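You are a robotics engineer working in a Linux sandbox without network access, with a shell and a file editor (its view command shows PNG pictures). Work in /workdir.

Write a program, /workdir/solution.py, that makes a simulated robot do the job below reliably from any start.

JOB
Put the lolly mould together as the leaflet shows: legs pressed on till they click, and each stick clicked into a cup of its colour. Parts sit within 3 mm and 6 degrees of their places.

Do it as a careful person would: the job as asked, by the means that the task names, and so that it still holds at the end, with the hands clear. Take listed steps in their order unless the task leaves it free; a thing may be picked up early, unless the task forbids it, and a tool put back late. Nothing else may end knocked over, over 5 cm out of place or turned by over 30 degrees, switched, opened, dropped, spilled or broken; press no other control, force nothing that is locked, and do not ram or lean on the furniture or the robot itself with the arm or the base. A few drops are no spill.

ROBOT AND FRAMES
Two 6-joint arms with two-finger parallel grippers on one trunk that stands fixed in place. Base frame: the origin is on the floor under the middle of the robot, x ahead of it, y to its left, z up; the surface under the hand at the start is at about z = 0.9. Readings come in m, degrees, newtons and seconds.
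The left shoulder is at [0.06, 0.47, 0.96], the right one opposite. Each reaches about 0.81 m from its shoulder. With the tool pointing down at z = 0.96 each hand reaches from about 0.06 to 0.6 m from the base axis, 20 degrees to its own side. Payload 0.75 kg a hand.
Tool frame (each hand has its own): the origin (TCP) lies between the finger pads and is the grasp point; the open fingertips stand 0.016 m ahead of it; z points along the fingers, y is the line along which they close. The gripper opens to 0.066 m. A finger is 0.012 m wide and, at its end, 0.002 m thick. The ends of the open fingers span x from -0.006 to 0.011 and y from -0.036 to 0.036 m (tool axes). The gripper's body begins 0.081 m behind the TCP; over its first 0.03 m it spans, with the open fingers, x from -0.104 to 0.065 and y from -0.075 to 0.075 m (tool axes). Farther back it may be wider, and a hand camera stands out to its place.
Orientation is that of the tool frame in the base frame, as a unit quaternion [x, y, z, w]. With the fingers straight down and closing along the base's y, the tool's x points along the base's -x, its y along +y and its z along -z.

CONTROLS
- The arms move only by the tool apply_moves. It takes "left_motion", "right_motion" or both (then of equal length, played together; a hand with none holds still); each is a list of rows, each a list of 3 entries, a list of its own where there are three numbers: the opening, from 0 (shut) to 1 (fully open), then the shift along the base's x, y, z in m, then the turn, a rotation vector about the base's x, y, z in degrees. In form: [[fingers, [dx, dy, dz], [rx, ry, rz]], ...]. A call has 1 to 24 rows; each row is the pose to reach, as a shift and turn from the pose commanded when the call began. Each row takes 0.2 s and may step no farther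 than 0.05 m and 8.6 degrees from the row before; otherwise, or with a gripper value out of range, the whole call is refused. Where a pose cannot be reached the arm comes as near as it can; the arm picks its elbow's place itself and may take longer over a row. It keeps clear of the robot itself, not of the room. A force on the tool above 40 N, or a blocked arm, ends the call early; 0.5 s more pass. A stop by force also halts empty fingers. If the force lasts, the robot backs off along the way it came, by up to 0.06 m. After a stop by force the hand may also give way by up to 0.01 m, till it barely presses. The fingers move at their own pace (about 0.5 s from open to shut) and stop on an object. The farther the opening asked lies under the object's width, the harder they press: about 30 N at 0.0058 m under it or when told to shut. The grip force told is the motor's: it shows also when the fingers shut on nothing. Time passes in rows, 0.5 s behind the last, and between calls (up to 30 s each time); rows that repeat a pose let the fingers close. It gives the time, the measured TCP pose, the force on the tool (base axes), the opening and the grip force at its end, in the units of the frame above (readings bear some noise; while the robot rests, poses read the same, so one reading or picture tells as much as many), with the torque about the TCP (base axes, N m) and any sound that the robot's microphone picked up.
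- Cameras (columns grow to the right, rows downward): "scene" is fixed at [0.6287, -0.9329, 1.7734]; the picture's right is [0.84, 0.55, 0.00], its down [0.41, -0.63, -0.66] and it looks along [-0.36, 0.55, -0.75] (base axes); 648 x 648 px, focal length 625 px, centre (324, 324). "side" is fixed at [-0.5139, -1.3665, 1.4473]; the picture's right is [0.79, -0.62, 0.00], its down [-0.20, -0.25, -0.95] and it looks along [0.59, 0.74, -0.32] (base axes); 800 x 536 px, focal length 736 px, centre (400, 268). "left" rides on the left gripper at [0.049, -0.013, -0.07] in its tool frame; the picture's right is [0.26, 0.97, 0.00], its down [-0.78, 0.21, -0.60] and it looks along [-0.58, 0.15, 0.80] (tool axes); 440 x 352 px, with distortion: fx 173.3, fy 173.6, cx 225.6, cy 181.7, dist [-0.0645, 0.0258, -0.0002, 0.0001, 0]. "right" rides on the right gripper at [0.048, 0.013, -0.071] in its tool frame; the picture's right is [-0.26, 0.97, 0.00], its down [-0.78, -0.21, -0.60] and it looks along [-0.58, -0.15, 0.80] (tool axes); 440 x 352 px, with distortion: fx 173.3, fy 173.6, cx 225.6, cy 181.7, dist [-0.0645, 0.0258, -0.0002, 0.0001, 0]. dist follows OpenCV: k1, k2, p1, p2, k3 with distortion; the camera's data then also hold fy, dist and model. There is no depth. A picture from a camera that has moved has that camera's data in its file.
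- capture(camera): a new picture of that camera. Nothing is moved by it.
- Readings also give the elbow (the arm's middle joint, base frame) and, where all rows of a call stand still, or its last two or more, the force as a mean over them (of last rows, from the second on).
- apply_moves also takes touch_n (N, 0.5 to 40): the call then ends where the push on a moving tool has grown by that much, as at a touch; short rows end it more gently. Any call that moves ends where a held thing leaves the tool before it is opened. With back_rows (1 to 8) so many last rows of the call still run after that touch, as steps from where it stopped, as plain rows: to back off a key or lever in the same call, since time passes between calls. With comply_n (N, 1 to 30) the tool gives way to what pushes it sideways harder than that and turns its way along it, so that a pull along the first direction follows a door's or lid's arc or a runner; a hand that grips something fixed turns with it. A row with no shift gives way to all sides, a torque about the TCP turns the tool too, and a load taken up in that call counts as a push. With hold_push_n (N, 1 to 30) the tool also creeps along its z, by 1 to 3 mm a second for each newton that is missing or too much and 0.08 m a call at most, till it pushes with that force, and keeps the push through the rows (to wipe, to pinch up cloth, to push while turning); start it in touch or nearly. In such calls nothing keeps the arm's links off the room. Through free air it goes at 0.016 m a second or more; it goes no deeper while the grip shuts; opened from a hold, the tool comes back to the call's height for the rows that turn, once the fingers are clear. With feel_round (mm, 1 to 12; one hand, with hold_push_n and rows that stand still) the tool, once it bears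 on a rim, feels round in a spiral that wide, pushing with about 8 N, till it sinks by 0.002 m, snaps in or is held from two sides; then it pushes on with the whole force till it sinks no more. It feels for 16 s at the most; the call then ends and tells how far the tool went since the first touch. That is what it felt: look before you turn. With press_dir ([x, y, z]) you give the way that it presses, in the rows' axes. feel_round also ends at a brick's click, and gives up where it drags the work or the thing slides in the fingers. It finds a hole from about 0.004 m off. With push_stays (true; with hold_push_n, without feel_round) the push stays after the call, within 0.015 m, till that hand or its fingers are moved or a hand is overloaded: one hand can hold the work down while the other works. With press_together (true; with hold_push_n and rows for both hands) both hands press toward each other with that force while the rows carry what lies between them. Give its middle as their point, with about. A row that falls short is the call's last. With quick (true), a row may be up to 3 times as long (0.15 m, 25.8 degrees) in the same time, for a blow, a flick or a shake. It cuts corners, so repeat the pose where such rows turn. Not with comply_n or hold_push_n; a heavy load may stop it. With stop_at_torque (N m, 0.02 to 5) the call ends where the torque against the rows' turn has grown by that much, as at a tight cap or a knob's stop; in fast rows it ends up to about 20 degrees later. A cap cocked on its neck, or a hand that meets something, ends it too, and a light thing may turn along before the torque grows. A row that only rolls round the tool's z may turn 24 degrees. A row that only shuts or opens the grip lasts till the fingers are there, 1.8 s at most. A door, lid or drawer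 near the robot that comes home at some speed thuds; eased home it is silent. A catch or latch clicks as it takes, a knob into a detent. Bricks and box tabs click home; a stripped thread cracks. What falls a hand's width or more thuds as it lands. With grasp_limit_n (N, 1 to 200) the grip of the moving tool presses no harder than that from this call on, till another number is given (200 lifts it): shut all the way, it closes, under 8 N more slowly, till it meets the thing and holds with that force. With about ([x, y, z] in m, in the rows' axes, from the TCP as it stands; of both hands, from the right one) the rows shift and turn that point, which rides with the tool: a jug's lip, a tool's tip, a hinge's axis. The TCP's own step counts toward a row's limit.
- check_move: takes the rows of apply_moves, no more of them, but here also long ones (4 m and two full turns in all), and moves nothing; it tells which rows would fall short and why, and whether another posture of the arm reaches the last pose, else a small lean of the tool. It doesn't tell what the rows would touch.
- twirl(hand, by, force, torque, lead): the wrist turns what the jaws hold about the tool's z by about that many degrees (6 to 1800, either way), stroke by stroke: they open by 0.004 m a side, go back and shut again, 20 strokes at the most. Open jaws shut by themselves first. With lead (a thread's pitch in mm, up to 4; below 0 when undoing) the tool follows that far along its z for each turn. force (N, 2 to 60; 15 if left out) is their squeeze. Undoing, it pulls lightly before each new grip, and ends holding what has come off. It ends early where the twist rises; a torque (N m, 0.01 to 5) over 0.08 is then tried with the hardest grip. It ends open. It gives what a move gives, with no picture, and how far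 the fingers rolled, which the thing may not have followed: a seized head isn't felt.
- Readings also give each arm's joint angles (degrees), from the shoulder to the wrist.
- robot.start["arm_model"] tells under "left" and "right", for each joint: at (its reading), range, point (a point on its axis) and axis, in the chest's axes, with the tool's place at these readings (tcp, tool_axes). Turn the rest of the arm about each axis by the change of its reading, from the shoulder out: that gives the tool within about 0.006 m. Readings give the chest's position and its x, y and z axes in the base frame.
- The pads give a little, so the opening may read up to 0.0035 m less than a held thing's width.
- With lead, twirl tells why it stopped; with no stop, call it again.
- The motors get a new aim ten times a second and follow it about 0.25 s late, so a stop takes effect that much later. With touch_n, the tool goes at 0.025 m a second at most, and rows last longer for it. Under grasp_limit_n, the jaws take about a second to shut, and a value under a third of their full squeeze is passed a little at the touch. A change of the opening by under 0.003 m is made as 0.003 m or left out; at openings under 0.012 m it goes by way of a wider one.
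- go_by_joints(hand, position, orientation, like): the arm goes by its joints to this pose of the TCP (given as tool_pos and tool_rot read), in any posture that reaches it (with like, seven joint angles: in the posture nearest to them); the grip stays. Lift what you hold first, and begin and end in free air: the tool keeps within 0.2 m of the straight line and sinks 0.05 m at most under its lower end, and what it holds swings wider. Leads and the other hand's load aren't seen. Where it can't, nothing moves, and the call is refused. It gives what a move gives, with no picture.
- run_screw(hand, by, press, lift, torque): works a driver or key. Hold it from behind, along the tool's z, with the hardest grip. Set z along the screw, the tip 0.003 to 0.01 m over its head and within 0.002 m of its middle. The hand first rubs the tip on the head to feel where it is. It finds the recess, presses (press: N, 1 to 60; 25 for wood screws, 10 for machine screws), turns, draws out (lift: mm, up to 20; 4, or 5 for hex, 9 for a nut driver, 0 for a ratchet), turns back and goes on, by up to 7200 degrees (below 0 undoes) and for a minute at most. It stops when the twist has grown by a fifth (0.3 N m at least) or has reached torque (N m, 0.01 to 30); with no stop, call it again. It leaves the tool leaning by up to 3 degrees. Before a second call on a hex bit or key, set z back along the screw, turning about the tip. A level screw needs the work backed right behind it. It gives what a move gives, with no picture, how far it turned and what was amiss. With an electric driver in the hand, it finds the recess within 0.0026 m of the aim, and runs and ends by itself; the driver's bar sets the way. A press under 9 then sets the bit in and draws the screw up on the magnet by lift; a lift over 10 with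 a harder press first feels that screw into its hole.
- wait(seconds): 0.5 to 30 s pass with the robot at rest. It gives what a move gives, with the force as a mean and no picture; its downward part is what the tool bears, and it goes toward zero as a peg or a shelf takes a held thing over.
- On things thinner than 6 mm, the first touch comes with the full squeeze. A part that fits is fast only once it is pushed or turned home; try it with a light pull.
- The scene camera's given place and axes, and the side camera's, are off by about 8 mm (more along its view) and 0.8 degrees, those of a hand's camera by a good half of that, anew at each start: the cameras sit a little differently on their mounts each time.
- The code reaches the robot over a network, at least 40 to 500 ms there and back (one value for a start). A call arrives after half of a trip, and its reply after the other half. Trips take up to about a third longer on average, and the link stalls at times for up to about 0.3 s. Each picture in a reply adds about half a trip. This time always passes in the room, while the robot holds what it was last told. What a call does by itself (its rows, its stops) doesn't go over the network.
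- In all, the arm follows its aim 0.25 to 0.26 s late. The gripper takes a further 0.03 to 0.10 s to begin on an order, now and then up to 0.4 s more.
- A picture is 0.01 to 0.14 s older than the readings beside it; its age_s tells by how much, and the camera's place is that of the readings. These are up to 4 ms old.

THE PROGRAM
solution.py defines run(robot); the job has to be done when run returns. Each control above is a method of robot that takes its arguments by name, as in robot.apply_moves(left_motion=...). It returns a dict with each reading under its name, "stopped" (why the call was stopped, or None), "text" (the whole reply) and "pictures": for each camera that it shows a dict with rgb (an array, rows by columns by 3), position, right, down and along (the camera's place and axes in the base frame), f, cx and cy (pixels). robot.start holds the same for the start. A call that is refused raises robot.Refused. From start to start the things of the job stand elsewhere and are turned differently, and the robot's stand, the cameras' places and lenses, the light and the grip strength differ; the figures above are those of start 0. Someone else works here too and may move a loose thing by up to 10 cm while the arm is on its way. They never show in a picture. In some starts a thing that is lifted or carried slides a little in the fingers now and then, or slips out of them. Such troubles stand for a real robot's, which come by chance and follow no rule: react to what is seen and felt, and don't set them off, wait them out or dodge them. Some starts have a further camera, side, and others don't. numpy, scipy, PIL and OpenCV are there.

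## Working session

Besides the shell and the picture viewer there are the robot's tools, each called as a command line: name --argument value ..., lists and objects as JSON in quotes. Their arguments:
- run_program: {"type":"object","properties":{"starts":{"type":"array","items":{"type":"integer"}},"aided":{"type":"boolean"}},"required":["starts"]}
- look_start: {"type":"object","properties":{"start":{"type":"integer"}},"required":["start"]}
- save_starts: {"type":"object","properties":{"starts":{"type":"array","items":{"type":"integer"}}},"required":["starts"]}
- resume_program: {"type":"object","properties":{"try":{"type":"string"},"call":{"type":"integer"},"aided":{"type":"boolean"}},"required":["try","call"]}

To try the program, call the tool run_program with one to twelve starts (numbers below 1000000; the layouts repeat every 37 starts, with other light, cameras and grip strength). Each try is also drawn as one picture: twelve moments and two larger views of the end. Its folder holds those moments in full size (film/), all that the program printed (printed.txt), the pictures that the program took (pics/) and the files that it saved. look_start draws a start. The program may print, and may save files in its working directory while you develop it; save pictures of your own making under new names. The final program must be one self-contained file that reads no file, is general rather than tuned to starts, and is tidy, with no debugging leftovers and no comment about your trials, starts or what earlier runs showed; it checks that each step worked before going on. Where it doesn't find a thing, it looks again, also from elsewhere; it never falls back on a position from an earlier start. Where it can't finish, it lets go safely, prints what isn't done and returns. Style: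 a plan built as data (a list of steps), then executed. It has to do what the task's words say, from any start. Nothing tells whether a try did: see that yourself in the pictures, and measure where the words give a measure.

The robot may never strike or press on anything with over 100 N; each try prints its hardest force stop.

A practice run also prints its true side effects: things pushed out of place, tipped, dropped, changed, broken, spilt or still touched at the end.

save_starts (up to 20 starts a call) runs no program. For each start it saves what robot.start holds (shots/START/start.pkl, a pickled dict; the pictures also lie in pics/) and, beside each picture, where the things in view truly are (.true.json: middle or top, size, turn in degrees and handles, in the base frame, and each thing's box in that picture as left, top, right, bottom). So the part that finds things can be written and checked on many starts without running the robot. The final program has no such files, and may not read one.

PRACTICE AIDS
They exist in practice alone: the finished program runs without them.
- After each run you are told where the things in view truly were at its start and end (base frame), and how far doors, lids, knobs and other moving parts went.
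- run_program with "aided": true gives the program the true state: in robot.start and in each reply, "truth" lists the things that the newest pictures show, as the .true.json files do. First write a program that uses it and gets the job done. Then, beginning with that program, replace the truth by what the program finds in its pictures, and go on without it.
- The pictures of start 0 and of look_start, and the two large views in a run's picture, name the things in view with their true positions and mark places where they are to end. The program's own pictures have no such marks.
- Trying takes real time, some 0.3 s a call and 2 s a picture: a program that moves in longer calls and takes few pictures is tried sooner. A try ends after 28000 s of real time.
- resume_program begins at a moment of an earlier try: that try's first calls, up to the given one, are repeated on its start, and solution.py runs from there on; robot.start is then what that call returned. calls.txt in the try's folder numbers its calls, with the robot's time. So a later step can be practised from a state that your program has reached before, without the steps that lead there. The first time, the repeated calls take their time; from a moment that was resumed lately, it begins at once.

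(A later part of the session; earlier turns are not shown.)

```bash
cd /workdir/dev; cat src/e_filter.py src/f_chain.py src/h_room.py; cat chaos.py hook.py build.py
```

```text
# ---------------------------------------------------------------- the filter

def spread(turn, shift):
    """Six standard deviations, from degrees and mm (one number or three each)."""
    return np.r_[np.broadcast_to(turn, 3) * DEG, np.broadcast_to(shift, 3) * MM]


class Estimate:
    """All unknown errors as one Gaussian."""

    def __init__(self):
        self.mean = np.zeros(0)
        self.cov = np.zeros((0, 0))

    def add(self, count):
        self.mean = np.r_[self.mean, np.zeros(count)]
        self.cov = np.pad(self.cov, (0, count))
        return slice(len(self.mean) - count, len(self.mean))

    def reset(self, block, cov):
        self.mean[block] = 0
        self.cov[block, :] = self.cov[:, block] = 0
        self.cov[block, block] = cov

    def fade(self, block, kept, sigma):
        """Keeps a share of what is known about a block; the rest is drawn anew."""
        self.mean[block] *= kept
        self.cov[block, :] *= kept
        self.cov[:, block] *= kept
        self.cov[block, block] += (1 - kept ** 2) * np.diag(sigma ** 2)

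    def measure(self, gains, surprise, sigma):
        """Takes in one measured value, given by how much it exceeds what was expected."""
        reach = self.cov @ gains
        share = reach / (gains @ reach + sigma ** 2)
        self.mean, self.cov = self.mean + share * surprise, self.cov - np.outer(share, reach)

    def saved(self):
        return self.mean.copy(), self.cov.copy()

    def restore(self, saved):
        self.mean, self.cov = saved[0].copy(), saved[1].copy()


class Body:
    """A rigid thing whose pose is estimated relative to a parent (None: the base frame)."""

    def __init__(self, estimate, kind, shapes=(), colour=None):
        self.estimate, self.kind, self.colour = estimate, kind, colour
        self.block = estimate.add(6)
        self.parent, self.anchor, self.known = None, np.eye(4), False
        self.reshape(shapes)

    def reshape(self, shapes):
        self.shapes = list(shapes)
        self.drawn = [shape for shape in shapes if shape.look]
        self.solids = [shape for shape in shapes if len(shape.points)]
        self.points = np.vstack([shape.points for shape in self.solids] or [np.zeros((1, 3))])
        self.middle = (self.points.min(0) + self.points.max(0)) / 2
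        self.radius = np.linalg.norm(self.points - self.middle, axis=1).max()

    def __str__(self):
        return f"{self.colour} {self.kind}" if self.colour else self.kind

    def put(self, parent, local, sigma, pivot=None):
        """Sets the pose anew; sigma is given in the parent's axes, with the turns about pivot."""
        self.parent, self.anchor, self.known = parent, local, True
        self.estimate.reset(self.block, self.covariance(local, sigma, pivot))

    def loosen(self, sigma, pivot=None):
        """Allows for an unknown motion; sigma is given as for put."""
        self.estimate.cov[self.block, self.block] += self.covariance(self.local, sigma, pivot)

    @staticmethod
    def covariance(local, sigma, pivot):
        to_own = adjoint(inverse(local) @ pose(t=local[:3, 3] if pivot is None else pivot))
        return to_own @ np.diag(sigma ** 2) @ to_own.T

    @property
    def local(self):
        return nudge(self.anchor, self.estimate.mean[self.block])

    @property
    def pose(self):
        return self.local if self.parent is None else self.parent.pose @ self.local

    def off(self, place):
        """How far its lower end (the bar: its worse end) lies beside and above a place, and how much it tilts."""
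        ends = np.array([[x * MM, 0, 0] for x in (PEGS if self.kind == "bar" else [0])])
        T = self.pose
        gaps = carry(T, ends) - carry(place, ends)
        return np.linalg.norm(gaps[:, :2], axis=1).max(), gaps[:, 2].max(), angle_between(T[:3, 2], place[:3, 2])

    def jacobian(self):
        """How the body moves with the filter's unknowns."""
        J = np.zeros((6, len(self.estimate.mean))) if self.parent is None else self.parent.jacobian()
        J[:, self.block] += adjoint(self.pose)
        return J


# Edges are not looked for this close (mm) to something in front of them.
HALO = {"tool": 1.5, "kit": -0.3, "stand": -0.3, "bar": 0.0}


def in_sight(view, camera, body, points, screens):
    """The indices of those points of a body that lie in the picture and behind none of the screens."""
    body_pose = body.pose
    to_camera = inverse(camera.pose) @ body_pose
    eye, seen = inverse(to_camera)[:3, 3], carry(to_camera, points)
    index = np.flatnonzero((seen[:, 2] > 0.015) & view.contains(view.project(seen)))
    for other in screens:
        to_other = inverse(other.pose) @ body_pose
        other_eye, behind = carry(to_other, eye), carry(to_other, points[index])
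        passing = np.linalg.norm(np.cross(unit(behind - other_eye), other.middle - other_eye), axis=1) < other.radius + 2 * MM
        if passing.any():
            grow = -0.3 * MM if other is body else HALO.get(other.kind, 0.8) * MM
            index = index[~np.any([shape.hides(other_eye, behind, grow) for shape in other.solids], 0)]
    return index


class Outline:
    """The visible edge points of a body in a view, as predicted now."""

    def __init__(self, view, camera, body, others, spacing=3.0):
        camera_pose, body_pose = camera.pose, body.pose
        eye = carry(inverse(body_pose), camera_pose[:3, 3])
        step = max(np.linalg.norm(eye), 0.09) * spacing / view.focal[0]
        found = [(shape.outline(eye, step), shape.look) for shape in body.drawn]
        rows = np.vstack([rows for rows, _ in found])
        looks = np.concatenate([[look] * len(rows) for rows, look in found if len(rows)] or [[]])
        index = in_sight(view, camera, body, rows[:, :3], [body] * (body.kind != "tool") + [o for o in others if o is not body])
        rows, self.looks, self.count = rows[index], looks[index], len(index)
        self.to_camera = inverse(camera_pose)
        self.points = carry(body_pose, rows[:, :3])
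        seen = carry(self.to_camera, self.points)
        self.pixels = view.project(seen)
        # Pixels per metre that a point moves along the base frame's axes.
        self.rates = np.stack([view.project(seen + axis * 1e-5) - self.pixels for axis in camera_pose[:3, :3]], -1) / 1e-5
        along = np.einsum("nij,nj->ni", self.rates, rows[:, 3:6] @ body_pose[:3, :3].T)
        across = np.cross(rows[:, 3:6], rows[:, :3] - eye)
        across *= np.sign((across * rows[:, 6:]).sum(1))[:, None]
        normals = unit(along[:, ::-1] * [1, -1])
        outward = np.einsum("nij,nj->ni", self.rates, across @ body_pose[:3, :3].T)
        self.normals = normals * np.sign((normals * outward).sum(1))[:, None]

    def gains(self):
        """Pixels that each point moves along its normal, for a small motion of the body."""
        g = np.einsum("ni,nij->nj", self.normals, self.rates)
        return np.hstack([np.cross(self.points, g), g])


# The share of its outline that has to be found for a body to count as seen.
NEEDED = {"tool": 0.9, "bar": 0.72, "stand": 0.65, "kit": 0.65, "leg": 0.55, "cup": 0.65, "stick": 0.65}
# The number of edge points that it takes to find it anew.
MIN_HITS = {"bar": 90, "stand": 55, "leg": 20, "cup": 22, "stick": 22}


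class Fit:
    """What came of laying a body's outline on a picture."""

    def __init__(self, body, count, hits=0, misses=0, surprise=0.0):
        self.count, self.hits, self.surprise = count, hits, surprise
        self.score = hits / max(hits + misses, 1)
        self.merit = hits - 2 * misses - surprise ** 2 / 2
        self.good = hits >= 12 and self.score > NEEDED[body.kind] and surprise < 6

    def __bool__(self):
        return bool(self.good)


def coarse_motion(view, outline, cov, limit):
    """Searches an outline's likely motions, up to limit pixels, on a grid; gives the one that suits the picture best."""
    some = slice(None, None, max(1, outline.count // 90))
    points, rates = outline.points[some], outline.rates[some]
    moves = np.concatenate([np.cross(points[:, None], rates), rates], -1).reshape(-1, 6)
    values, vectors = np.linalg.eigh(cov)
    root = vectors * np.sqrt(values.clip(0))
    _, sizes, modes = np.linalg.svd(moves @ root / np.sqrt(len(points)), full_matrices=False)
    if sizes[0] < 1.0:
        return np.zeros(6)
    spans = np.minimum(3 * sizes, limit)
    cell = 2.0
    while np.prod(2 * np.floor(spans / cell) + 1) > 60000:
        cell *= 1.15
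    axes = [np.arange(-np.floor(span / cell), np.floor(span / cell) + 1) * cell for span in spans]
    grid = np.stack(np.meshgrid(*axes), -1).reshape(-1, 6)
    grid = grid[((grid / np.maximum(spans, 1e-9)) ** 2).sum(1) < 1.2] / np.maximum(sizes, 1e-9)
    motions = grid @ modes @ root.T
    pixels = np.float32(outline.pixels[some]) + (np.float32(motions) @ np.float32(moves.T)).reshape(len(grid), -1, 2)
    look = outline.normals[some], outline.looks[some], 1.2 if cell < 3 else 2.0
    unlikely = 0.006 * (grid ** 2).sum(1)
    best = np.argsort(unlikely - view.agreement(pixels, *look))[:1500]
    motions = motions[best]
    moved = points + np.cross(motions[:, None, :3], points) + motions[:, None, 3:]
    return motions[(view.agreement(view.project(carry(outline.to_camera, moved)), *look) - unlikely[best]).argmax()]


def fit(view, camera, body, others, limit=30):
    """Lays the body's outline on the picture; where it suits, the estimate takes it in."""
    estimate = body.estimate
    outline = Outline(view, camera, body, others)
    if outline.count < 12:
        return Fit(body, outline.count)
    before = estimate.mean.copy()
    link = body.jacobian() - camera.jacobian()
    reach = estimate.cov @ link.T
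    cov = link @ reach
    estimate.mean = before + reach @ np.linalg.pinv(cov, 1e-10) @ coarse_motion(view, outline, cov, limit)
    for search, tolerance in ((4, 2.5), (3, 1.5), (2.5, 1.0), (2, 0.7), (2, 0.7)):
        outline = Outline(view, camera, body, others)
        if outline.count < 10:
            estimate.mean = before
            return Fit(body, outline.count)
        offsets, clear, amid = view.find_edges(outline.pixels, outline.normals, outline.looks, search)
        # The last column lets all edges lie a little outward or inward, as blur and glare make them.
        gains = np.hstack([outline.gains(), np.ones((outline.count, 1))])
        link = body.jacobian() - camera.jacobian()
        reach = estimate.cov @ link.T
        cov = link @ reach
        moved = link @ (estimate.mean - before)
        left = offsets
        for _ in range(4):
            weights = clear / (1 + (left / tolerance) ** 2) ** 2
            weights = weights / 0.4 ** 2 / np.sqrt(max(1, weights.sum() / 12))
            info = gains.T @ (gains * weights[:, None]) + np.diag([0] * 6 + [1 / 0.3 ** 2])
            pull = gains.T @ (weights * offsets)
            info6 = info[:6, :6] - np.outer(info[:6, 6], info[:6, 6]) / info[6, 6]
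            force = np.linalg.solve(np.eye(6) + info6 @ cov, pull[:6] - info[:6, 6] * pull[6] / info[6, 6] + info6 @ moved)
            step = cov @ force - moved
            left = offsets - gains @ np.r_[step, (pull[6] - info[6, :6] @ step) / info[6, 6]]
        estimate.mean = before + reach @ force
    hits = (clear > 0.25) & (np.abs(left) < 1.0)
    hits &= not body.colour or view.shows(body.colour, outline.pixels - 1.5 * outline.normals) > 0.3
    result = Fit(body, outline.count, int(hits.sum()), int((~hits & ~amid).sum()), float(np.sqrt(max(force @ cov @ force, 0))))
    if result:
        estimate.cov = estimate.cov - reach @ np.linalg.solve(np.eye(6) + info6 @ cov, info6) @ reach.T
        estimate.cov = (estimate.cov + estimate.cov.T) / 2
    else:
        estimate.mean = before
    return result



# ---------------------------------------------------------------- the arm's joints

class Chain:
    """The six joints of one arm: waist, shoulder, elbow and a wrist whose three axes meet."""
    JOINTS = [0, 1, 3, 4, 5, 6]

    def __init__(self, model, chest):
        self.limits = np.array(model["range"])[self.JOINTS] * DEG
        self.points = carry(chest, np.array(model["point"])[self.JOINTS])
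        self.axes = unit(np.array(model["axis"])[self.JOINTS] @ chest[:3, :3].T)
        self.tool = chest @ pose(Rotation.from_matrix(np.array(model["tool_axes"]).T).as_matrix(), model["tcp"])
        self.points, self.axes, self.tool = self.placed(-np.array(model["at"])[self.JOINTS] * DEG)
        self.shoulder, elbow, wrist = self.points[[1, 2, 4]]
        self.wrist_in_tool = carry(inverse(self.tool), wrist)
        self.ahead = unit(np.cross(self.axes[1], UP))
        self.lengths = [np.linalg.norm(link) for link in (elbow - self.shoulder, wrist - elbow)]
        self.slopes = [np.arctan2(link[2], link @ self.ahead) for link in (elbow - self.shoulder, wrist - elbow)]

    def placed(self, angles):
        """The joints' points and axes, and the tool's pose, at these angles."""
        T, points, axes = np.eye(4), [], []
        for point, axis, angle in zip(self.points, self.axes, angles):
            points.append(carry(T, point))
            axes.append(T[:3, :3] @ axis)
            R = rot(axis * angle)
            T = T @ pose(R, point - R @ point)
        return np.array(points), np.array(axes), T @ self.tool

    def twists(self, angles):
        """The tool's motion about the base frame's origin for each joint (columns)."""
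        points, axes, _ = self.placed(angles)
        return np.vstack([axes.T, np.cross(points, axes).T])

    def load(self, angles):
        """The torques (N m) that the arm's own weight puts on its joints."""
        points, axes, tool = self.placed(angles)
        weights = [(5.4, points[2], 2), (3.1, points[4], 3), (6.2, carry(tool, [0, 0, -0.12]), 6)]
        return sum(newtons * np.cross(axes, point - points)[:, 2] * (np.arange(6) < borne_by) for newtons, point, borne_by in weights)

    def solve(self, tools):
        """Joint angles for tool poses, and how far (rad) they stay from limits, a stretched arm and a straight wrist."""
        wrist = tools[..., :3, :3] @ self.wrist_in_tool + tools[..., :3, 3] - self.shoulder
        heading = np.arctan2(np.cross(self.ahead, wrist)[..., 2], wrist @ self.ahead)
        span = np.linalg.norm(wrist, axis=-1)
        upper, fore = self.lengths
        cosine = (span ** 2 - upper ** 2 - fore ** 2) / (2 * upper * fore)
        bend = np.arccos(cosine.clip(-1, 1))
        slope = np.arcsin(wrist[..., 2] / span) + np.arctan2(fore * np.sin(bend), upper + fore * np.cos(bend))
        shoulder, pitch = self.slopes[0] - slope, self.slopes[1] - slope + bend
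        undone = turns(self.axes[1], -pitch) @ turns(UP, -heading)
        basis = np.array([self.axes[3], self.axes[4], np.cross(self.axes[3], self.axes[4])])
        M = basis @ undone @ tools[..., :3, :3] @ self.tool[:3, :3].T @ basis.T
        angles = np.stack([heading * self.axes[0, 2], shoulder, pitch - shoulder, np.arctan2(M[..., 1, 0], -M[..., 2, 0]),
                           np.arccos(M[..., 0, 0].clip(-1, 1)), np.arctan2(M[..., 0, 1], M[..., 0, 2])], -1)
< truncated lines 299-312 >
...ight) @ T


@lru_cache(maxsize=None)
def hand_at(millimetres):
    return Body(Estimate(), "tool", hand_shapes(millimetres * MM))


def hand_with(opening):
    return hand_at(int(round(opening / MM)))


class Room:
    """What is in an arm's way: the counter and some bodies, each with its pose."""

    def __init__(self, placed):
        self.points = np.vstack([carry(T, body.points) for body, T in placed])
        blocks = [shape.planes @ inverse(T) for body, T in placed for shape in body.solids if isinstance(shape, Block)]
        self.planes = np.vstack(blocks)
        self.starts = np.cumsum([0] + [len(planes) for planes in blocks[:-1]])

    def from_blocks(self, points):
        return np.maximum.reduceat(points @ self.planes[:, :3].T + self.planes[:, 3], self.starts, axis=1).min()

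    def gap(self, body, T, counter=True):
        """The distance of a body at pose T from the rest."""
        points = carry(T, body.points)
        gap = min(self.from_blocks(points), points[:, 2].min() - TABLE + 3 * MM if counter else 1.0)
        others = carry(inverse(T), self.points)
        others = others[((others - body.middle) ** 2).sum(1) < (body.radius + 0.05) ** 2]
        return min([gap] + [shape.distance(others).min() for shape in body.solids if len(others)])

    def arm_gap(self, arm, T, opening, angles, held=None):
        forearm = np.linspace(*arm.chain.placed(angles)[0][[2, 4]], 8)
        gap = min(self.gap(hand_with(opening), T), self.from_blocks(forearm) - 40 * MM)
        return min(gap, self.gap(held, T @ held.local)) if held else gap


def strain(angles, margin):
    """How awkward postures are; infinite where they cannot be taken."""
    cost = (np.maximum(0, 15 - margin / DEG) / 8) ** 2 + (angles[..., 3] / (60 * DEG)) ** 2 + (angles[..., 5] / (130 * DEG)) ** 2
    return np.where(margin > 2 * DEG, cost, np.inf)


def crowding(gap, wanted=12 * MM, leeway=0):
    return (3 * max(0, 1 - gap / wanted)) ** 2 if gap + leeway > 0.25 * wanted else np.inf


def cheapest(costs, extra, tries=12):
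    """The least total of costs[i] + extra(i) and its index; extra is slow and never negative."""
    best = (np.inf, None)
    for i in np.argsort(costs)[:tries]:
        if costs[i] >= best[0]:
            break
        best = min(best, (costs[i] + extra(i), i), key=lambda pair: pair[0])
    return best


def within_reach(arm, T):
    """T, drawn toward the shoulder as far as it takes to reach it."""
    for _ in range(15):
        if arm.chain.solve(T)[1] > 0:
            break
        T = shifted(T, 10 * MM * unit((arm.chain.shoulder - T[:3, 3]) * [1, 1, 0]))
    return T


# Ways to leave a pose and to arrive at one: how far the tool is raised, and drawn back along its fingers.
DETOURS = [(0, 0), (0.025, 0), (0.05, 0), (0.01, 0.06), (0.08, 0), (0.12, 0), (0.04, 0.12), (0.18, 0), (0.12, 0.15)]


def free_path(arm, room, goal):
    """Joint angles, row by row, that take the arm to a pose clear of everything, slowly where it is tight; or None."""
    start, opening = arm.tool.pose, max(arm.gap, arm.opening)

    def gap_at(angles):
        T = arm.chain.placed(angles)[2]
        return room.arm_gap(arm, T, opening, angles, arm.held), T
    ends = [gap_at(arm.chain.solve(T)[0]) for T in (start, goal)]
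    for detours in sorted(product(DETOURS, repeat=2), key=np.sum):
        vias = [start] + [within_reach(arm, raised(backed(T, back), rise))
                          for T, (rise, back) in zip((start, goal), detours) if rise] + [goal]
        course = CourseOf(arm.chain.solve(np.array(vias))[0])
        marks, s = [], 0.0
        gap, T = ends[0]
        while s < len(vias) - 1:
            ahead = inverse(T) @ arm.chain.placed(course(s + 0.01))[2]
            rate = max(np.linalg.norm(ahead[:3, 3]) / np.clip(5 * MM + 0.6 * gap, 8 * MM, 32 * MM),
                       np.linalg.norm(rotvec(ahead)) / (5.5 * DEG), 0.005)
            s = min(s + 0.01 / rate, np.floor(s) + 1)
            gap, T = gap_at(course(s))
            if gap < min([22 * MM] + [min(0.7 * end, end - 2 * MM) + 0.25 * np.linalg.norm((T - E)[:2, 3]) for end, E in ends]):
                break
            marks.append(s)
        else:
            readings = [arm.tool.anchor] + [arm.tool.reading_for(T) for T in vias[1:]]
            return list(map(CourseOf(arm.chain.solve(np.array(readings))[0]), marks))
    return None


class CourseOf:
    """Joint angles along straight pieces between postures; piece k runs from k to k + 1."""

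    def __init__(self, postures):
        self.postures = postures

    def __call__(self, s):
        k = min(int(s), len(self.postures) - 2)
        return self.postures[k] + (s - k) * (self.postures[k + 1] - self.postures[k])
# development only: self-made mishaps, to practise the recoveries
_TABLE = {
 (333,189): {('leg',-146):('drop','left'), ('cup',-66):('drop','right'), ('cup',66):('stand',(-.03,.03,.22)), ('stick',-110):('drop','left'), ('stick',-22):('part',(.0,-.07))},
 (356,120): {('leg',146):('stand',(-.03,.05,-.2)), ('cup',-110):('part',(0.,-.08)), ('cup',-22):('drop','left'), ('stick',-66):('drop','right'), ('stick',22):('stand',(.03,-.05,.15))},
 (356,170): {('leg',-146):('drop','right'), ('bar',0):('stand',(-.03,-.05,.15)), ('cup',22):('slide','right'), ('stick',22):('drop','right'), ('cup',-66):('part',(.05,.05))},
 (293,128): {('bar',0):('drop','left'), ('cup',-110):('drop','right'), ('stick',-110):('slide','left'), ('stick',66):('drop','left'), ('leg',146):('part',(.0,.06))},
}
def experiment(robot):
    b = [t['centre'] for t in robot.start['truth'] if t['name'] == 'holder bar'][0]
    plan = dict(min(_TABLE.items(), key=lambda kv: np.hypot(kv[0][0] - b[0] * 1000, kv[0][1] - b[1] * 1000))[1]); now = [None]
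    def pending(what): 
        e = plan.get(now[0]); return e[1] if e and e[0] == what else None
    _wrap(Job, 'perform', lambda self, step: now.__setitem__(0, (step.kind, step.x)))
    def seat(self, step):
        d = pending('stand')
        if d:
            del plan[now[0]]; s = self.world.stand; s.anchor = shifted(s.anchor, [d[0], d[1], 0]) @ at(yaw=d[2]); _say('!! CHAOS    stand belief moved', d)
    _wrap(Job, 'seat', seat)
    choose = Job.choose
    def choose2(self, step):
        d = pending('part')
        if d:
            del plan[now[0]]; p = choose(self, step)[0].part; T = shifted(p.pose, [d[0], d[1], 0]); p.put(None, T, spread(1, 2)); _say('!! CHAOS    part belief moved', p)
        return choose(self, step)
    Job.choose = choose2
    follow = Arm.follow
    def follow2(self, path, free=True):
        what = 'drop' if pending('drop') == self.hand else 'slide' if pending('slide') == self.hand else None
        if what and self.held and len(path) > 7:
            del plan[now[0]]; k = len(path) // 3; follow(self, path[:k], free); _say('!! CHAOS    ' + what, self.held, self.held.pose[:3, 3] / MM)
            if what == 'slide': self.held.anchor = pose(t=PINCH + [.004, 0, .004]) @ pose(rot([0, 14 * DEG, 0])) @ pose(t=-PINCH) @ self.held.anchor
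            else:
                row = lambda g: [g, [0, 0, 0], [0, 0, 0]]
                self.robot.apply_moves(**{self.hand + '_motion': [row(min(1, self.gap / FULL_GAP + .45))] * 4 + [row(0)] * 4})
            path = path[k:]
        follow(self, path, free)
    Arm.follow = follow2
    _real_run(robot)


# ================================================================ development hook
import pickle as _pk, time as _tm, traceback as _tb, base64 as _b64, zlib as _zl
np.set_printoptions(precision=1, suppress=True, linewidth=200)
_LOG = []; _NOW = [0.0, 0]; _JOB = []; _T0 = _tm.time()
def _say(*a):
    print('%4d %5.0f' % (_NOW[1], _NOW[0]), *a, file=_OUT); _OUT.flush()
class _Spy:
    def __init__(s, robot):
        s.r = robot; s.start = robot.start; s.Refused = robot.Refused
        _LOG.append(dict(kind='start', reply=dict(robot.start)))
    def __getattr__(s, name):
        def call(**kw):
            t = _tm.time(); rep = getattr(s.r, name)(**kw); _NOW[1] += 1; _NOW[0] = rep.get('time_s', _NOW[0])
            _LOG.append(dict(kind=name, kw=kw, reply=dict(rep), real=_tm.time() - t, n=_NOW[1]))
            extra = [l for l in rep['text'].split('\n') if l and not l.startswith(('time_s', 'left', 'right', 'chest', 'stops so far', 'head pan'))]
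            if name != 'capture' and (rep['stopped'] or extra): _say('   REPLY', rep['stopped'], extra)
            return rep
        return call
def _bodies(w): return w.__dict__.setdefault("_B", [w.left.tool, w.right.tool, w.left.camera, w.right.camera, w.kit, w.surroundings, w.stand] + w.parts)
def _state(job):
    w = job.world; B = _bodies(w); ix = lambda b: None if b is None else B.index(b)
    return dict(mean=w.estimate.mean.copy(), cov=w.estimate.cov.copy(), bodies=[(ix(b.parent), b.anchor.copy(), b.known) for b in B],
                arms=[(None, a.lead.copy(), a.opening, a.backdrop is None, ix(a.held), (a.held.kind, a.hold.tool, a.hold.width, a.hold.seats) if a.held else None, a.gap) for a in w.arms],
                seated=[ix(p) for p in w.seated], steps=[ix(job.done.get((s.kind, s.x))) for s in PLAN], lost={ix(b): p for b, p in w.lost.items()}, n=_NOW[1], t=_NOW[0])
def _restore(job, st):
    w = job.world; B = _bodies(w); g = lambda i: None if i is None else B[i]
    w.estimate.restore((st['mean'], st['cov']))
    for b, (p, a, k) in zip(B, st['bodies']): b.parent, b.anchor, b.known = g(p), a, k
    for a, (play, lead, opening, looks, held, hold, gap) in zip(w.arms, st['arms']):
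        a.lead, a.opening, a.held = lead, opening, g(held); a.backdrop = None
        a.hold = None if not a.held else GRIPS[a.held.kind][hold] if isinstance(hold, int) else Grip(*hold[:3], seats=hold[3])
        a.gap = gap; a.tool.reshape(hand_shapes(gap)); a.tool.gains = a.tool.gains_at(a.tool.anchor); a.angles = a.chain.solve(a.tool.anchor)[0]
    w.seated = {B[i] for i in st['seated']}
    job.done = {(s.kind, s.x): B[i] for s, i in zip(PLAN, st['steps']) if i is not None}; w.lost = {B[i]: p for i, p in st.get('lost', {}).items()}
    for (k, x), p in job.done.items():
        if k == 'leg' and p not in w.seated: w.join(p, x)
    _NOW[:] = st['t'], st['n']
def _wrap(cls, name, before=None, after=None):
    f = getattr(cls, name)
    def g(self, *a, **k):
        if before: before(self, *a, **k)
        r = f(self, *a, **k)
        if after: after(r, self, *a, **k)
        return r
    setattr(cls, name, g)
def _mark(tag):
    _LOG.append(dict(kind='state', tag=tag, state=_state(_JOB[0])))
def _watched(view, self, arm, *parts):
    _mark('watch ' + arm.hand); e = inverse(arm.tool.anchor) @ arm.tool.pose
    held = ''
    if arm.held:
        d = arm.held.local @ arm.hold.tool; held = ' held %s %s' % (rotvec(d) / DEG, (carry(d, PINCH) - PINCH) / MM)
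    _say('   watch', arm.hand[0], ' '.join('%s %.2f/%d/%.1f%s' % (b.kind, f.score, f.count, f.surprise, '' if f else '!') for b, f in view.fits.items() if f.count > 5), 'err', rotvec(e) / DEG, e[:3, 3] / MM, held)
def _install():
    _wrap(Job, '__init__', after=lambda r, self, robot: (_JOB.append(self), _bodies(self.world)))
    _wrap(Job, 'fetch', lambda self, step: (_mark('fetch'), _say('FETCH', step, 'real %.0f' % (_tm.time() - _T0))))
    _wrap(Job, 'seat', lambda self, step: (_mark('seat'), _say('SEAT', step)))
    _wrap(Hands, 'take', lambda self, arm, part, grip, spin: _say(' take', arm.hand, part, 'lean %.0f' % -np.degrees(np.arctan2(grip.tool[2, 0], -grip.tool[2, 2])), 'w %.0f' % (grip.width / MM), part.pose[:3, 3] / MM))
    _wrap(Hands, 'hand_over', lambda self, *a: (_mark('hand over'), _say(' hand over')))
    _wrap(Hands, 'set_down', lambda self, arm, spot: (_mark('set down'), _say(' set down', spot[:3, 3] / MM)))
    _wrap(World, 'look', after=_watched)
    _wrap(Failed, '__init__', lambda self, why: _say('!! FAILED', why))
    _wrap(Job, 'push_home', after=lambda r, self, step, target: (_mark('pushed'), _say('  PUSHED', step.kind, r)))
    _wrap(Arm, 'grip', after=lambda r, self, o: _say('   grip', self.hand[0], 'gap %.1f' % (self.gap / MM), 'F', self.force))
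    _wrap(Arm, 'press', after=lambda r, self, *a, **k: _say('   press', a, 'F', self.force, 'pos', self.tool.anchor[:3, 3] / MM))
    _wrap(Arm, 'glide', after=lambda r, self, *a, **k: _say('   glide', self.hand[0], 'miss', (self.tool.pose[:3, 3] - a[-1][:3, 3]) / MM, rotvec(self.tool.pose @ inverse(a[-1])) / DEG, 'F', self.force))
    _wrap(Body, 'off', after=lambda r, self, place: _say('   off %.1f up %.1f tilt %.1f' % (r[0] / MM, r[1] / MM, r[2] / DEG), (self.pose[:3, 3] - place[:3, 3]) / MM))
    _wrap(World, 'inspect', lambda self, arm, point, *a: _say(' inspect', arm.hand, point / MM))
    _wrap(World, 'scan', after=lambda r, self, *a, **k: (_mark('scan ' + a[1].hand), _say('   missing', [str(p) for p in self.parts if not p.known], [(c[0], s.round()) for c, s in self.hints])))
    _wrap(World, 'search', after=lambda r, self, view, arm, seeds, *a: _say('   search', [str(b) for b in seeds], r, (self.in_kit(carry(r.pose, r.middle)), r.pose[:3, 2]) if r and self.kit.known else ''))
_real_run = run
def run(robot):
    global _OUT
    _OUT = open('trace.txt', 'w')
    _install()
    try:
        spy = _Spy(robot)
        if _RESUME:
            st, start = _pk.loads(_zl.decompress(_b64.b64decode(_RESUME)))
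            spy.start = start; _LOG[0] = dict(kind='start', reply=start, resume=st)
            _wrap(Job, '__init__', after=lambda r, self, robot: _restore(self, st))
            _perform = Job.perform; Job.perform = lambda self, step: (step.kind, step.x) in self.done or _perform(self, step)
        (_EXPERIMENT or _real_run)(spy)
    except BaseException:
        _say(_tb.format_exc()); print(_tb.format_exc()[-600:])
    finally:
        _say('END real %.0f' % (_tm.time() - _T0)); print('calls', _NOW[1], 'robot s', _NOW[0], 'real s %.0f' % (_tm.time() - _T0))
        _pk.dump(_LOG, open('log.pkl', 'wb'))
_EXPERIMENT = None
_RESUME = None
"build.py [final] | [exp=FILE] [resume=RUN:CALL]"
import sys,glob,pickle,zlib,base64,os
d=os.path.dirname(os.path.abspath(__file__))
src=''.join(open(f).read() for f in sorted(glob.glob(d+'/src/*.py')))
args=dict((a.split('=')+[''])[:2] for a in sys.argv[1:])
if 'final' not in args:
    src+=open(d+'/hook.py').read()
    if 'exp' in args: src+='\n'+open(args['exp']).read()+'\n_EXPERIMENT = experiment\n'
    if 'resume' in args:
        run,n=args['resume'].split(':'); L=pickle.load(open(glob.glob(f'/workdir/runs/{run}*/log.pkl')[0],'rb'))
        st=[e['state'] for e in L if e['kind']=='state' and e['state']['n']==int(n)][-1]
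        start=dict(L[0]['reply']); start['pictures']={c:{k:v for k,v in p.items() if k!='rgb'} for c,p in start['pictures'].items()}
        src+='\n_RESUME = %r\n'%base64.b64encode(zlib.compress(pickle.dumps((st,start)))).decode()
open('/workdir/solution.py','w').write(src); compile(src,'s','exec'); print(len(src.split('\n')),'lines')
```

```bash
cd /workdir/runs; grep -nE "FETCH|CHAOS|FAILED|REPLY|END" 010_start59/trace.txt | grep -v "heard: snap" | cut -c1-190 | head -120
```

```text
50:  26    54 FETCH leg at 146 mm real 122
56:  32    70 !! CHAOS    stand belief moved (-0.03, 0.05, -0.2)
59:  34    74 !! FAILED the stand is not where it was
66:  38    82 FETCH leg at 146 mm real 189
82:  48   104 FETCH leg at -146 mm real 243
115:  76   164 FETCH bar at 0 mm real 374
148: 107   224 FETCH pink cup at -110 mm real 529
149: 107   224 !! CHAOS    part belief moved pink cup
152: 109   235 !! FAILED the pink cup is not where it was
157: 112   243 FETCH pink cup at -110 mm real 566
194: 141   301 FETCH yellow cup at -66 mm real 705
213: 154   326 FETCH teal cup at -22 mm real 769
232: 167   353 FETCH pink cup at 22 mm real 843
264: 192   408 FETCH yellow cup at 66 mm real 983
295: 219   466 FETCH teal cup at 110 mm real 1127
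329: 249   530 FETCH pink stick at -110 mm real 1259
352: 266   565 FETCH yellow stick at -66 mm real 1330
359: 272   580 !! CHAOS    drop yellow stick [ 433.4  -62.2 1019.4]
360: 273   582    REPLY None ['heard: thud, thud']
361: 274   586 !! FAILED a part has slipped out of the fingers
415: 306   650 FETCH yellow stick at -66 mm real 1496
445: 332   709 FETCH teal stick at -22 mm real 1619
469: 348   740 FETCH pink stick at 22 mm real 1690
482: 364   783 !! CHAOS    stand belief moved (0.03, -0.05, 0.15)
485: 366   788 !! FAILED the stand is not where it was
507: 380   827 !! FAILED the stand was not found
527: 393   866 !! FAILED the stand was not found
547: 406   904 !! FAILED the stand was not found
567: 419   942 !! FAILED the stand was not found
587: 432   979 !! FAILED the stand was not found
607: 445  1019 !! FAILED the stand was not found
627: 458  1056 !! FAILED the stand was not found
644: 469  1092 FETCH yellow stick at 66 mm real 2574
696: 500  1148 !! FAILED no stick could be taken
697: 500  1148 FETCH yellow stick at 66 mm real 2672
749: 531  1200 !! FAILED no stick could be taken
750: 531  1200 FETCH yellow stick at 66 mm real 2759
802: 562  1254 !! FAILED no stick could be taken
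803: 562  1254 FETCH yellow stick at 66 mm real 2856
855: 593  1308 !! FAILED no stick could be taken
856: 593  1308 FETCH yellow stick at 66 mm real 2954
908: 624  1361 !! FAILED no stick could be taken
909: 624  1361 FETCH yellow stick at 66 mm real 3050
961: 655  1413 !! FAILED no stick could be taken
962: 655  1413 FETCH yellow stick at 66 mm real 3141
1014: 686  1467 !! FAILED no stick could be taken
1015: 686  1467 FETCH yellow stick at 66 mm real 3235
1067: 717  1520 !! FAILED no stick could be taken
1068: 717  1520 FETCH teal stick at 110 mm real 3319
1090: 734  1559 END real 3391
```

```bash
cd /workdir/runs; for r in 010_start50 010_start70; do echo == $r; grep -nE "CHAOS|FAILED|REPLY|END" $r/trace.txt | grep -v "heard: snap" | cut -c1-170 | head -50; done
```

```text
== 010_start50
83:  67   149 !! CHAOS    stand belief moved (-0.03, -0.05, 0.15)
87:  72   165 !! FAILED the bar is not seen in the fingers
95:  79   184 !! FAILED the stand is not where it was
153: 123   286 !! CHAOS    part belief moved yellow cup
156: 125   293 !! FAILED the yellow cup is not where it was
253: 198   450 !! CHAOS    slide pink cup [ 389.6    5.8 1003.3]
320: 254   574 !! FAILED the stand is not where it was
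452: 346   792 !! CHAOS    drop pink stick [ 397.5  -37.8 1021.4]
453: 347   794    REPLY None ['heard: thud']
454: 348   798 !! FAILED a part has slipped out of the fingers
463: 353   804 !! FAILED no stick could be taken
562: 441  1012 END real 2359
== 010_start70
17:   6    18 !! CHAOS    part belief moved leg
20:   9    28 !! FAILED the leg is not where it was
85:  62   144 !! CHAOS    drop bar [293.3 128.1 987.5]
86:  64   149 !! FAILED a part has slipped out of the fingers
110:  91   224 !! FAILED the bar is not seen in the fingers
142: 117   284 !! CHAOS    drop pink cup [414.5  16.  993.4]
143: 119   291 !! FAILED a part has slipped out of the fingers
344: 273   654 !! FAILED the yellow stick is not where it was
435: 342   818 !! CHAOS    drop yellow stick [400.5 217.5 966.2]
436: 343   820    REPLY None ['heard: thud']
437: 344   824 !! FAILED a part has slipped out of the fingers
526: 407   929 !! FAILED no stick could be taken
570: 436   976 !! FAILED no stick could be taken
614: 465  1022 !! FAILED no stick could be taken
658: 494  1069 !! FAILED no stick could be taken
702: 523  1116 !! FAILED no stick could be taken
746: 552  1162 !! FAILED no stick could be taken
790: 581  1209 !! FAILED no stick could be taken
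814: 599  1246 END real 2718
```

```bash
cd /workdir/runs; sed -n 478,512p 010_start59/trace.txt | cut -c1-220; echo; sed -n 305,335p 010_start50/trace.txt | cut -c1-220
```

```text
 360   774    glide r miss [ 1.3  0.2 -1.5] [-0.   0.1  0.2] F [-6.5 -5.9 -4. ]
 361   777    grip r gap 13.7 F [-6.8 -5.8  0.4]
 362   778    grip l gap 52.4 F [-0.3 -0.4  0.4]
 363   780    glide l miss [-0.9 -0.6  1.9] [-0.2  0.  -0.3] F [ 4.9 -8.4  0.3]
 364   783 !! CHAOS    stand belief moved (0.03, -0.05, 0.15)
 364   783 SEAT pink stick at 22 mm
 366   788    watch r bar 0.06/86/0.8! kit 1.00/25/0.4 stand 0.05/22/1.1! stick 0.95/90/0.2 cup 0.00/30/0.3! err [ 3.1 -0.9 -2.5] [-1.6 -4.1  1.6]  held [ 0.  -0.9 -0. ] [ 0.8  0.  -0.9]
 366   788 !! FAILED the stand is not where it was
 366   788    off 1.9 up 66.1 tilt 0.7 [ 0.4  1.8 66.1]
 367   790    glide r miss [ 0.6  0.  -1.1] [ 0.2  0.  -0.3] F [2.  1.8 3.5]
 368   792    grip r gap 13.7 F [ 2.3 -0.2  2.7]
 368   792  inspect right [ 429.9 -322.   900. ]
 370   794    watch r bar 0.18/129/2.5! kit 0.95/20/0.5 stick 0.94/89/0.8 err [ 3.9 -1.3  0.4] [-2.3 -5.1  2.1]  held [ 0.2 -0.7 -0.1] [0.6 0.1 0.1]
 370   794    search ['stand'] None 
 370   794  inspect right [ 509.9 -322.   900. ]
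 372   800    watch r bar 0.12/117/1.7! kit 1.00/36/0.5 stick 0.88/89/0.1 err [ 3.8 -0.5 -0. ] [-1.1 -5.8  1.6]  held [ 0.1 -0.6 -0.1] [ 0.6  0.1 -0.1]
 372   800    search ['stand'] None 
 372   800  inspect right [ 379.9 -242.   900. ]
 374   807    watch r bar 0.27/86/1.7! kit 0.96/85/0.4 stick 0.92/88/0.2 err [ 3.4 -2.2  0.5] [-4.1 -4.7  1.4]  held [ 0.1 -0.6 -0.1] [0.4 0.1 0.2]
 374   807    search ['stand'] None 
 374   807  inspect right [ 379.9 -402.   900. ]
 376   813    watch r bar 0.13/70/0.9! stick 0.96/88/0.4 err [ 4.1 -0.8  0.2] [-1.4 -6.8  1.5]  held [ 0.  -0.7 -0. ] [ 0.6  0.  -0. ]
 376   813    search ['stand'] None 
 376   813  inspect right [ 549.9 -242.   900. ]
 378   821    watch r bar 0.10/82/1.8! kit 1.00/14/0.4 stick 0.91/91/0.6 err [ 3.6 -1.8 -0.2] [-2.8 -3.9  1.1]  held [ 0.1 -0.8 -0. ] [ 0.7  0.1 -0.5]
 378   821    search ['stand'] None 
 378   821  inspect right [ 549.9 -402.   900. ]
 380   827    watch r bar 0.04/75/2.2! stick 0.91/90/0.1 err [ 3.9  0.2 -0. ] [ 0.5 -5.7  2. ]  held [ 0.1 -0.6 -0. ] [ 0.7  0.1 -0.4]
 380   827    search ['stand'] None 
 380   827 !! FAILED the stand was not found
 381   832    grip r gap 13.7 F [6.7 1.3 5. ]
 381   832  inspect right [ 429.9 -322.   900. ]
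 383   834    watch r bar 0.12/127/2.3! kit 1.00/19/0.5 stick 0.94/89/0.3 err [ 3.8 -1.3  0.4] [-2.2 -5.   1.9]  held [ 0.1 -0.7 -0.1] [0.6 0.1 0. ]
 383   834    search ['stand'] None 
 383   834  inspect right [ 509.9 -322.   900. ]

 239   537    grip l gap 35.5 F [-5.6  1.4 -0.4]
 240   539    glide l miss [ 1.   0.4 -0.9] [-0.  -0.2  0.2] F [ 0.1 -0.4 -4.6]
 240   539  set down [360.1  57.6 905.5]
 243   548    watch l kit 0.97/131/0.3 bar 1.00/39/1.2 stand 0.36/14/0.2! cup 0.66/93/1.0 err [-0.5 -0.7 -1.6] [-3.1  2.2  0.2]  held [ 0.4  0.7 -0.2] [-0.6  0.   1. ]
 243   548    off 2.6 up 30.9 tilt 1.0 [-2.3 -1.1 30.9]
 244   551    glide l miss [1.1 0.1 1.1] [-0.1 -0.4  0.2] F [ 0.1 -0.8  4.8]
 245   553    grip l gap 50.5 F [-0.6 -0.8 -0.7]
 246   555    glide l miss [-0.1 -0.2 -1.6] [-0.2  0.1 -0.2] F [ 5.3 -6.1 -0.2]
 246   555  take right teal cup lean 32 w 36 [361.8  57.5 905.5]
 249   563    watch r kit 0.90/192/0.6 cup 0.88/79/2.8 err [-1.3 -1.  -1.6] [-3.5 -1.  -0.5] 
 250   565    glide r miss [ 1.6 -0.5  1.1] [ 0.5 -0.3  0. ] F [-5.3 -8.5 -0.9]
 251   567    grip r gap 37.0 F [-5.3 -8.8  0.1]
 252   569    glide r miss [1.4 0.8 2.3] [ 0.2 -0.3  0. ] F [-0.5 -0.5 -4.9]
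 252   569 SEAT teal cup at 110 mm
 254   574    watch r kit 1.00/134/0.3 bar 0.71/82/1.2! stand 0.64/36/0.9! cup 0.82/100/1.8 err [-1.  -1.5 -1.9] [-4.4 -0.4 -1.1]  held [-1.9  0.3  1.2] [ 2.9  0.4 -1.8]
 254   574 !! FAILED the stand is not where it was
 254   574    off 4.8 up 80.8 tilt 2.3 [-4.4  1.8 80.8]
 255   577    glide r miss [ 0.1  0.  -0.9] [ 0.   0.  -0.2] F [5.8 6.  3.8]
 256   578    grip r gap 37.0 F [7.  6.3 2.8]
 256   578  inspect right [ 431.4 -230.4  900. ]
 258   582    watch r bar 0.86/175/0.7 kit 1.00/39/0.9 cup 0.83/100/1.3 err [-1.9  0.4 -3. ] [-1.2  2.6 -0.5]  held [-1.5  0.5  1. ] [ 2.7  0.4 -1.4]
 258   582    search ['stand'] None 
 258   582  inspect right [ 511.4 -230.4  900. ]
 260   591    watch r bar 0.74/219/0.7 kit 1.00/38/0.6 cup 0.75/100/0.5 err [-1.9 -0.2 -2.2] [-2.   2.6  0. ]  held [-1.7  0.7  1.1] [ 2.8  0.4 -1.7]
 260   591    search ['stand'] None 
 260   591  inspect right [ 381.4 -150.4  900. ]
 262   598    watch r bar 0.92/76/0.4 kit 1.00/33/0.5 cup 0.92/100/0.8 err [-2.  -0.1 -3. ] [-1.9  2.3 -0.1]  held [-1.9 -0.   1.2] [ 3.   0.4 -1.8]
 262   598    search ['stand'] None 
 262   598  inspect right [ 381.4 -310.4  900. ]
 264   607    watch r bar 0.95/111/0.4 kit 1.00/16/0.2 cup 0.91/99/0.4 err [-2.   0.1 -2.8] [-0.9  4.1 -0.5]  held [-1.4  0.7  0.9] [ 2.7  0.3 -1.2]
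 264   607    search ['stand'] stand (array([402.9,  71.7]), array([ 0., -0.,  1.]))
```

```bash
cd /workdir/dev; cat show.py t_bar.py; cat mock.py | head -120
```

```text
"show.py RUN n1 n2 ... : overlays of the estimate after these capture calls"
from lib import *
import sys
_here=os.path.dirname(os.path.abspath(__file__))
def load(run): return pickle.load(open(glob.glob(f'/workdir/runs/{run}*/log.pkl')[0],'rb'))
_h=open(_here+'/hook.py').read(); _NOW=[0,0]
exec(_h[_h.index('def _bodies'):_h.index('def _wrap')])
class Fake:
    class Refused(Exception): pass
    def __init__(s,d): s.start=d
def job_at(L,n,first=False):
    sts=[e['state'] for e in L if e['kind']=='state' and e['state']['n']>=n]; sts=[s for s in sts if s['n']==sts[0]['n']]
    job=Job(Fake(L[0]['reply'])); _restore(job,sts[0 if first else -1]); return job
def call(L,n): return next(e for e in L if e.get('n')==n)
def overlay(L,n,s=2,crop=None,bare=False):
    e=call(L,n); h=e['kw']['camera']; p=e['reply']['pictures'][h]; W=job_at(L,n,True).world; arm=W.arms[HANDS.index(h)]
    B=[] if bare else [b for b in W.bodies() if b.drawn and b.kind!='tool']
    im=draw(View(p),arm.camera,B,W.bodies(),s=s,rgb=p['rgb'])
    if crop: im=im[int(crop[1]*s):int(crop[3]*s),int(crop[0]*s):int(crop[2]*s)].copy()
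    cv2.putText(im,str(n),(4,16),0,.55,(255,255,255),2); return im
if __name__=='__main__':
    kw=dict(a.split('=') for a in sys.argv[2:] if '=' in a); L=load(sys.argv[1])
    ims=[overlay(L,int(n),float(kw.get('s',1.6)),eval(kw.get('crop','None')),'bare' in kw) for n in sys.argv[2:] if '=' not in n]
    cv2.imwrite('/workdir/v/a.png',tile(ims,int(kw.get('c',2))))
from cmp import *
import show
np.set_printoptions(precision=1,suppress=True,floatmode='fixed',sign='+',linewidth=200)
def before(L,n):
    i=next(i for i,e in enumerate(L) if e.get('n')==n and e['kind']=='capture')
    j=max(j for j in range(i) if L[j]['kind']=='state')
    job=Job(Fake(L[0]['reply'])); show._restore(job,L[j]['state'])
    for e in L[j:i]:
        if e['kind']=='apply_moves':
            for a in job.world.arms: a.take_in(e['reply'])
    for a in job.world.arms: a.robot=SimpleNamespace(capture=lambda camera,r=L[i]['reply']:r)
    return job,L[i]['reply']
def rel(W,truth):
    def T(name):
        t=[t for t in truth if t['name']==name][0]; return np.array(t['centre']),t['yaw']
    out=[]
    legs=[np.array(t['centre']) for t in truth if t['name']=='stand leg']
    cb,yb=T('holder bar'); eb=carry(W.bar.pose,[0,0,.005])-cb
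    for x in PEGS:
        p=carry(W.stand.pose,[x*MM,0,.052]); l=min(legs,key=lambda l:np.linalg.norm(l-p)); out.append(((p-l-eb)/MM)[:2])
    return np.array(out).ravel()
def merge(W):
    legs=[p for p in W.seated if p.kind=='leg']
    W.stand.reshape(stand_shapes()+[Lathe([(r,z+STAND_FLOOR) for r,z in PROFILES['leg']],(x,0),'any') for x in PEGS])
    for p in legs: W.seated.remove(p); p.known=False
if __name__=='__main__':
  for run,ns in (('008_start5',(69,72,76,79,86,99)),('008_start62',(70,73)),('007_start32',None)):
    L=load(run)
    ns=ns or [e['n'] for e in L if e['kind']=='capture' and e['kw']['camera']=='left' and 130<e['n']<142]
    for n in ns:
        s=f'{run} {n}'
        for mode in range(3):
            job,rep=before(L,n); W=job.world
            if mode: merge(W)
            if mode==2: W.stand.loosen(spread([0,0,.6],[2.5,2.5,0]))
            v=W.look(W.left,*W.seated,W.bar); f=v.fits[W.stand]; s+=' | %s %.2f/%d'%(rel(W,rep['truth']),f.score,f.count)
        print(s)
"kinematic mock: true layouts, perfect perception; catches logic and planning errors"
from t_plan import *
import traceback
class Mock:
    class Refused(Exception): pass
    def __init__(s,d):
        s.start=d; s.T={h:toolpose(d,h) for h in HANDS}; s.gap={h:.066 for h in HANDS}; s.width={h:0 for h in HANDS}; s.calls=s.pics=s.rows=0; s.t=0
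    def reply(s):
        r=dict(stopped=None,text='',time_s=s.t)
        for h in HANDS: r.update({h+'_tool_pos':s.T[h][:3,3],h+'_tool_rot':Rotation.from_matrix(s.T[h][:3,:3]).as_quat(),h+'_wrist_force':[0,0,0],h+'_finger_gap':s.gap[h],h+'_gripper_force':0})
        return r
    def apply_moves(s,**kw):
        s.calls+=1; n=0
        for h in HANDS:
            rows=kw.get(h+'_motion')
            if not rows: continue
            assert len(rows)<=24; last=(np.zeros(3),np.eye(3)); n=len(rows)
            for g,d,rv in rows:
                R=rot(np.array(rv)*DEG)
                if np.linalg.norm(np.array(d)-last[0])>.05 or np.linalg.norm(rotvec(R@last[1].T))>8.6*DEG: raise s.Refused('row too long')
                last=(np.array(d),R)
            s.T[h]=pose(R@s.T[h][:3,:3],s.T[h][:3,3]+d); s.gap[h]=max(g*.066,s.width[h]) if g<.01 else g*.066
        s.t+=.5+.2*n; return s.reply()
    def capture(s,camera):
        s.pics+=1; s.t+=.5; return dict(pictures={camera:s.start['pictures'][camera]})
import lib
lib.fit=lambda view,camera,body,others,limit=30: Fit(body,100,100,0)
lib.PLAY=np.full(6,1e-5); lib.PLAY_PER_LOAD=np.zeros(6); Chain.load=lambda s,a: np.zeros(6); _p=Arm.press
def pr(s,n): s.clicks+=1; s.robot.calls+=1; s.robot.t+=2
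Arm.press=pr
_c=Hands.close_on
def c(self,arm,part,grip,spin): arm.robot.width[arm.hand]=grip.width; return _c(self,arm,part,grip,spin)
Hands.close_on=c
def play(s):
    import t_plan
    t_plan.Fake=Mock; W=true_world(s); job=Job.__new__(Job); job.world=W; job.hands=Hands(W); job.done={}; t0=time.time(); R=W.left.robot; out=[]
    for step in PLAN:
        try: job.fetch(step); job.seat(step)
        except Failed as e:
            out.append(f'{step}: {e} @'+'>'.join(f.name for f in traceback.extract_tb(e.__traceback__)[1:])); break
    print(s,'cpu %.0f calls %d pics %d robot %.0f s'%(time.time()-t0,R.calls,R.pics,R.t),out,flush=True)
if __name__=='__main__':
    for s in map(int,sys.argv[1:]): play(s)
```

```bash
cd /workdir/dev; python3 show.py 010_start59 366 370 372 374 376 378 s=1.3 c=3
```

```text
(no output)
```

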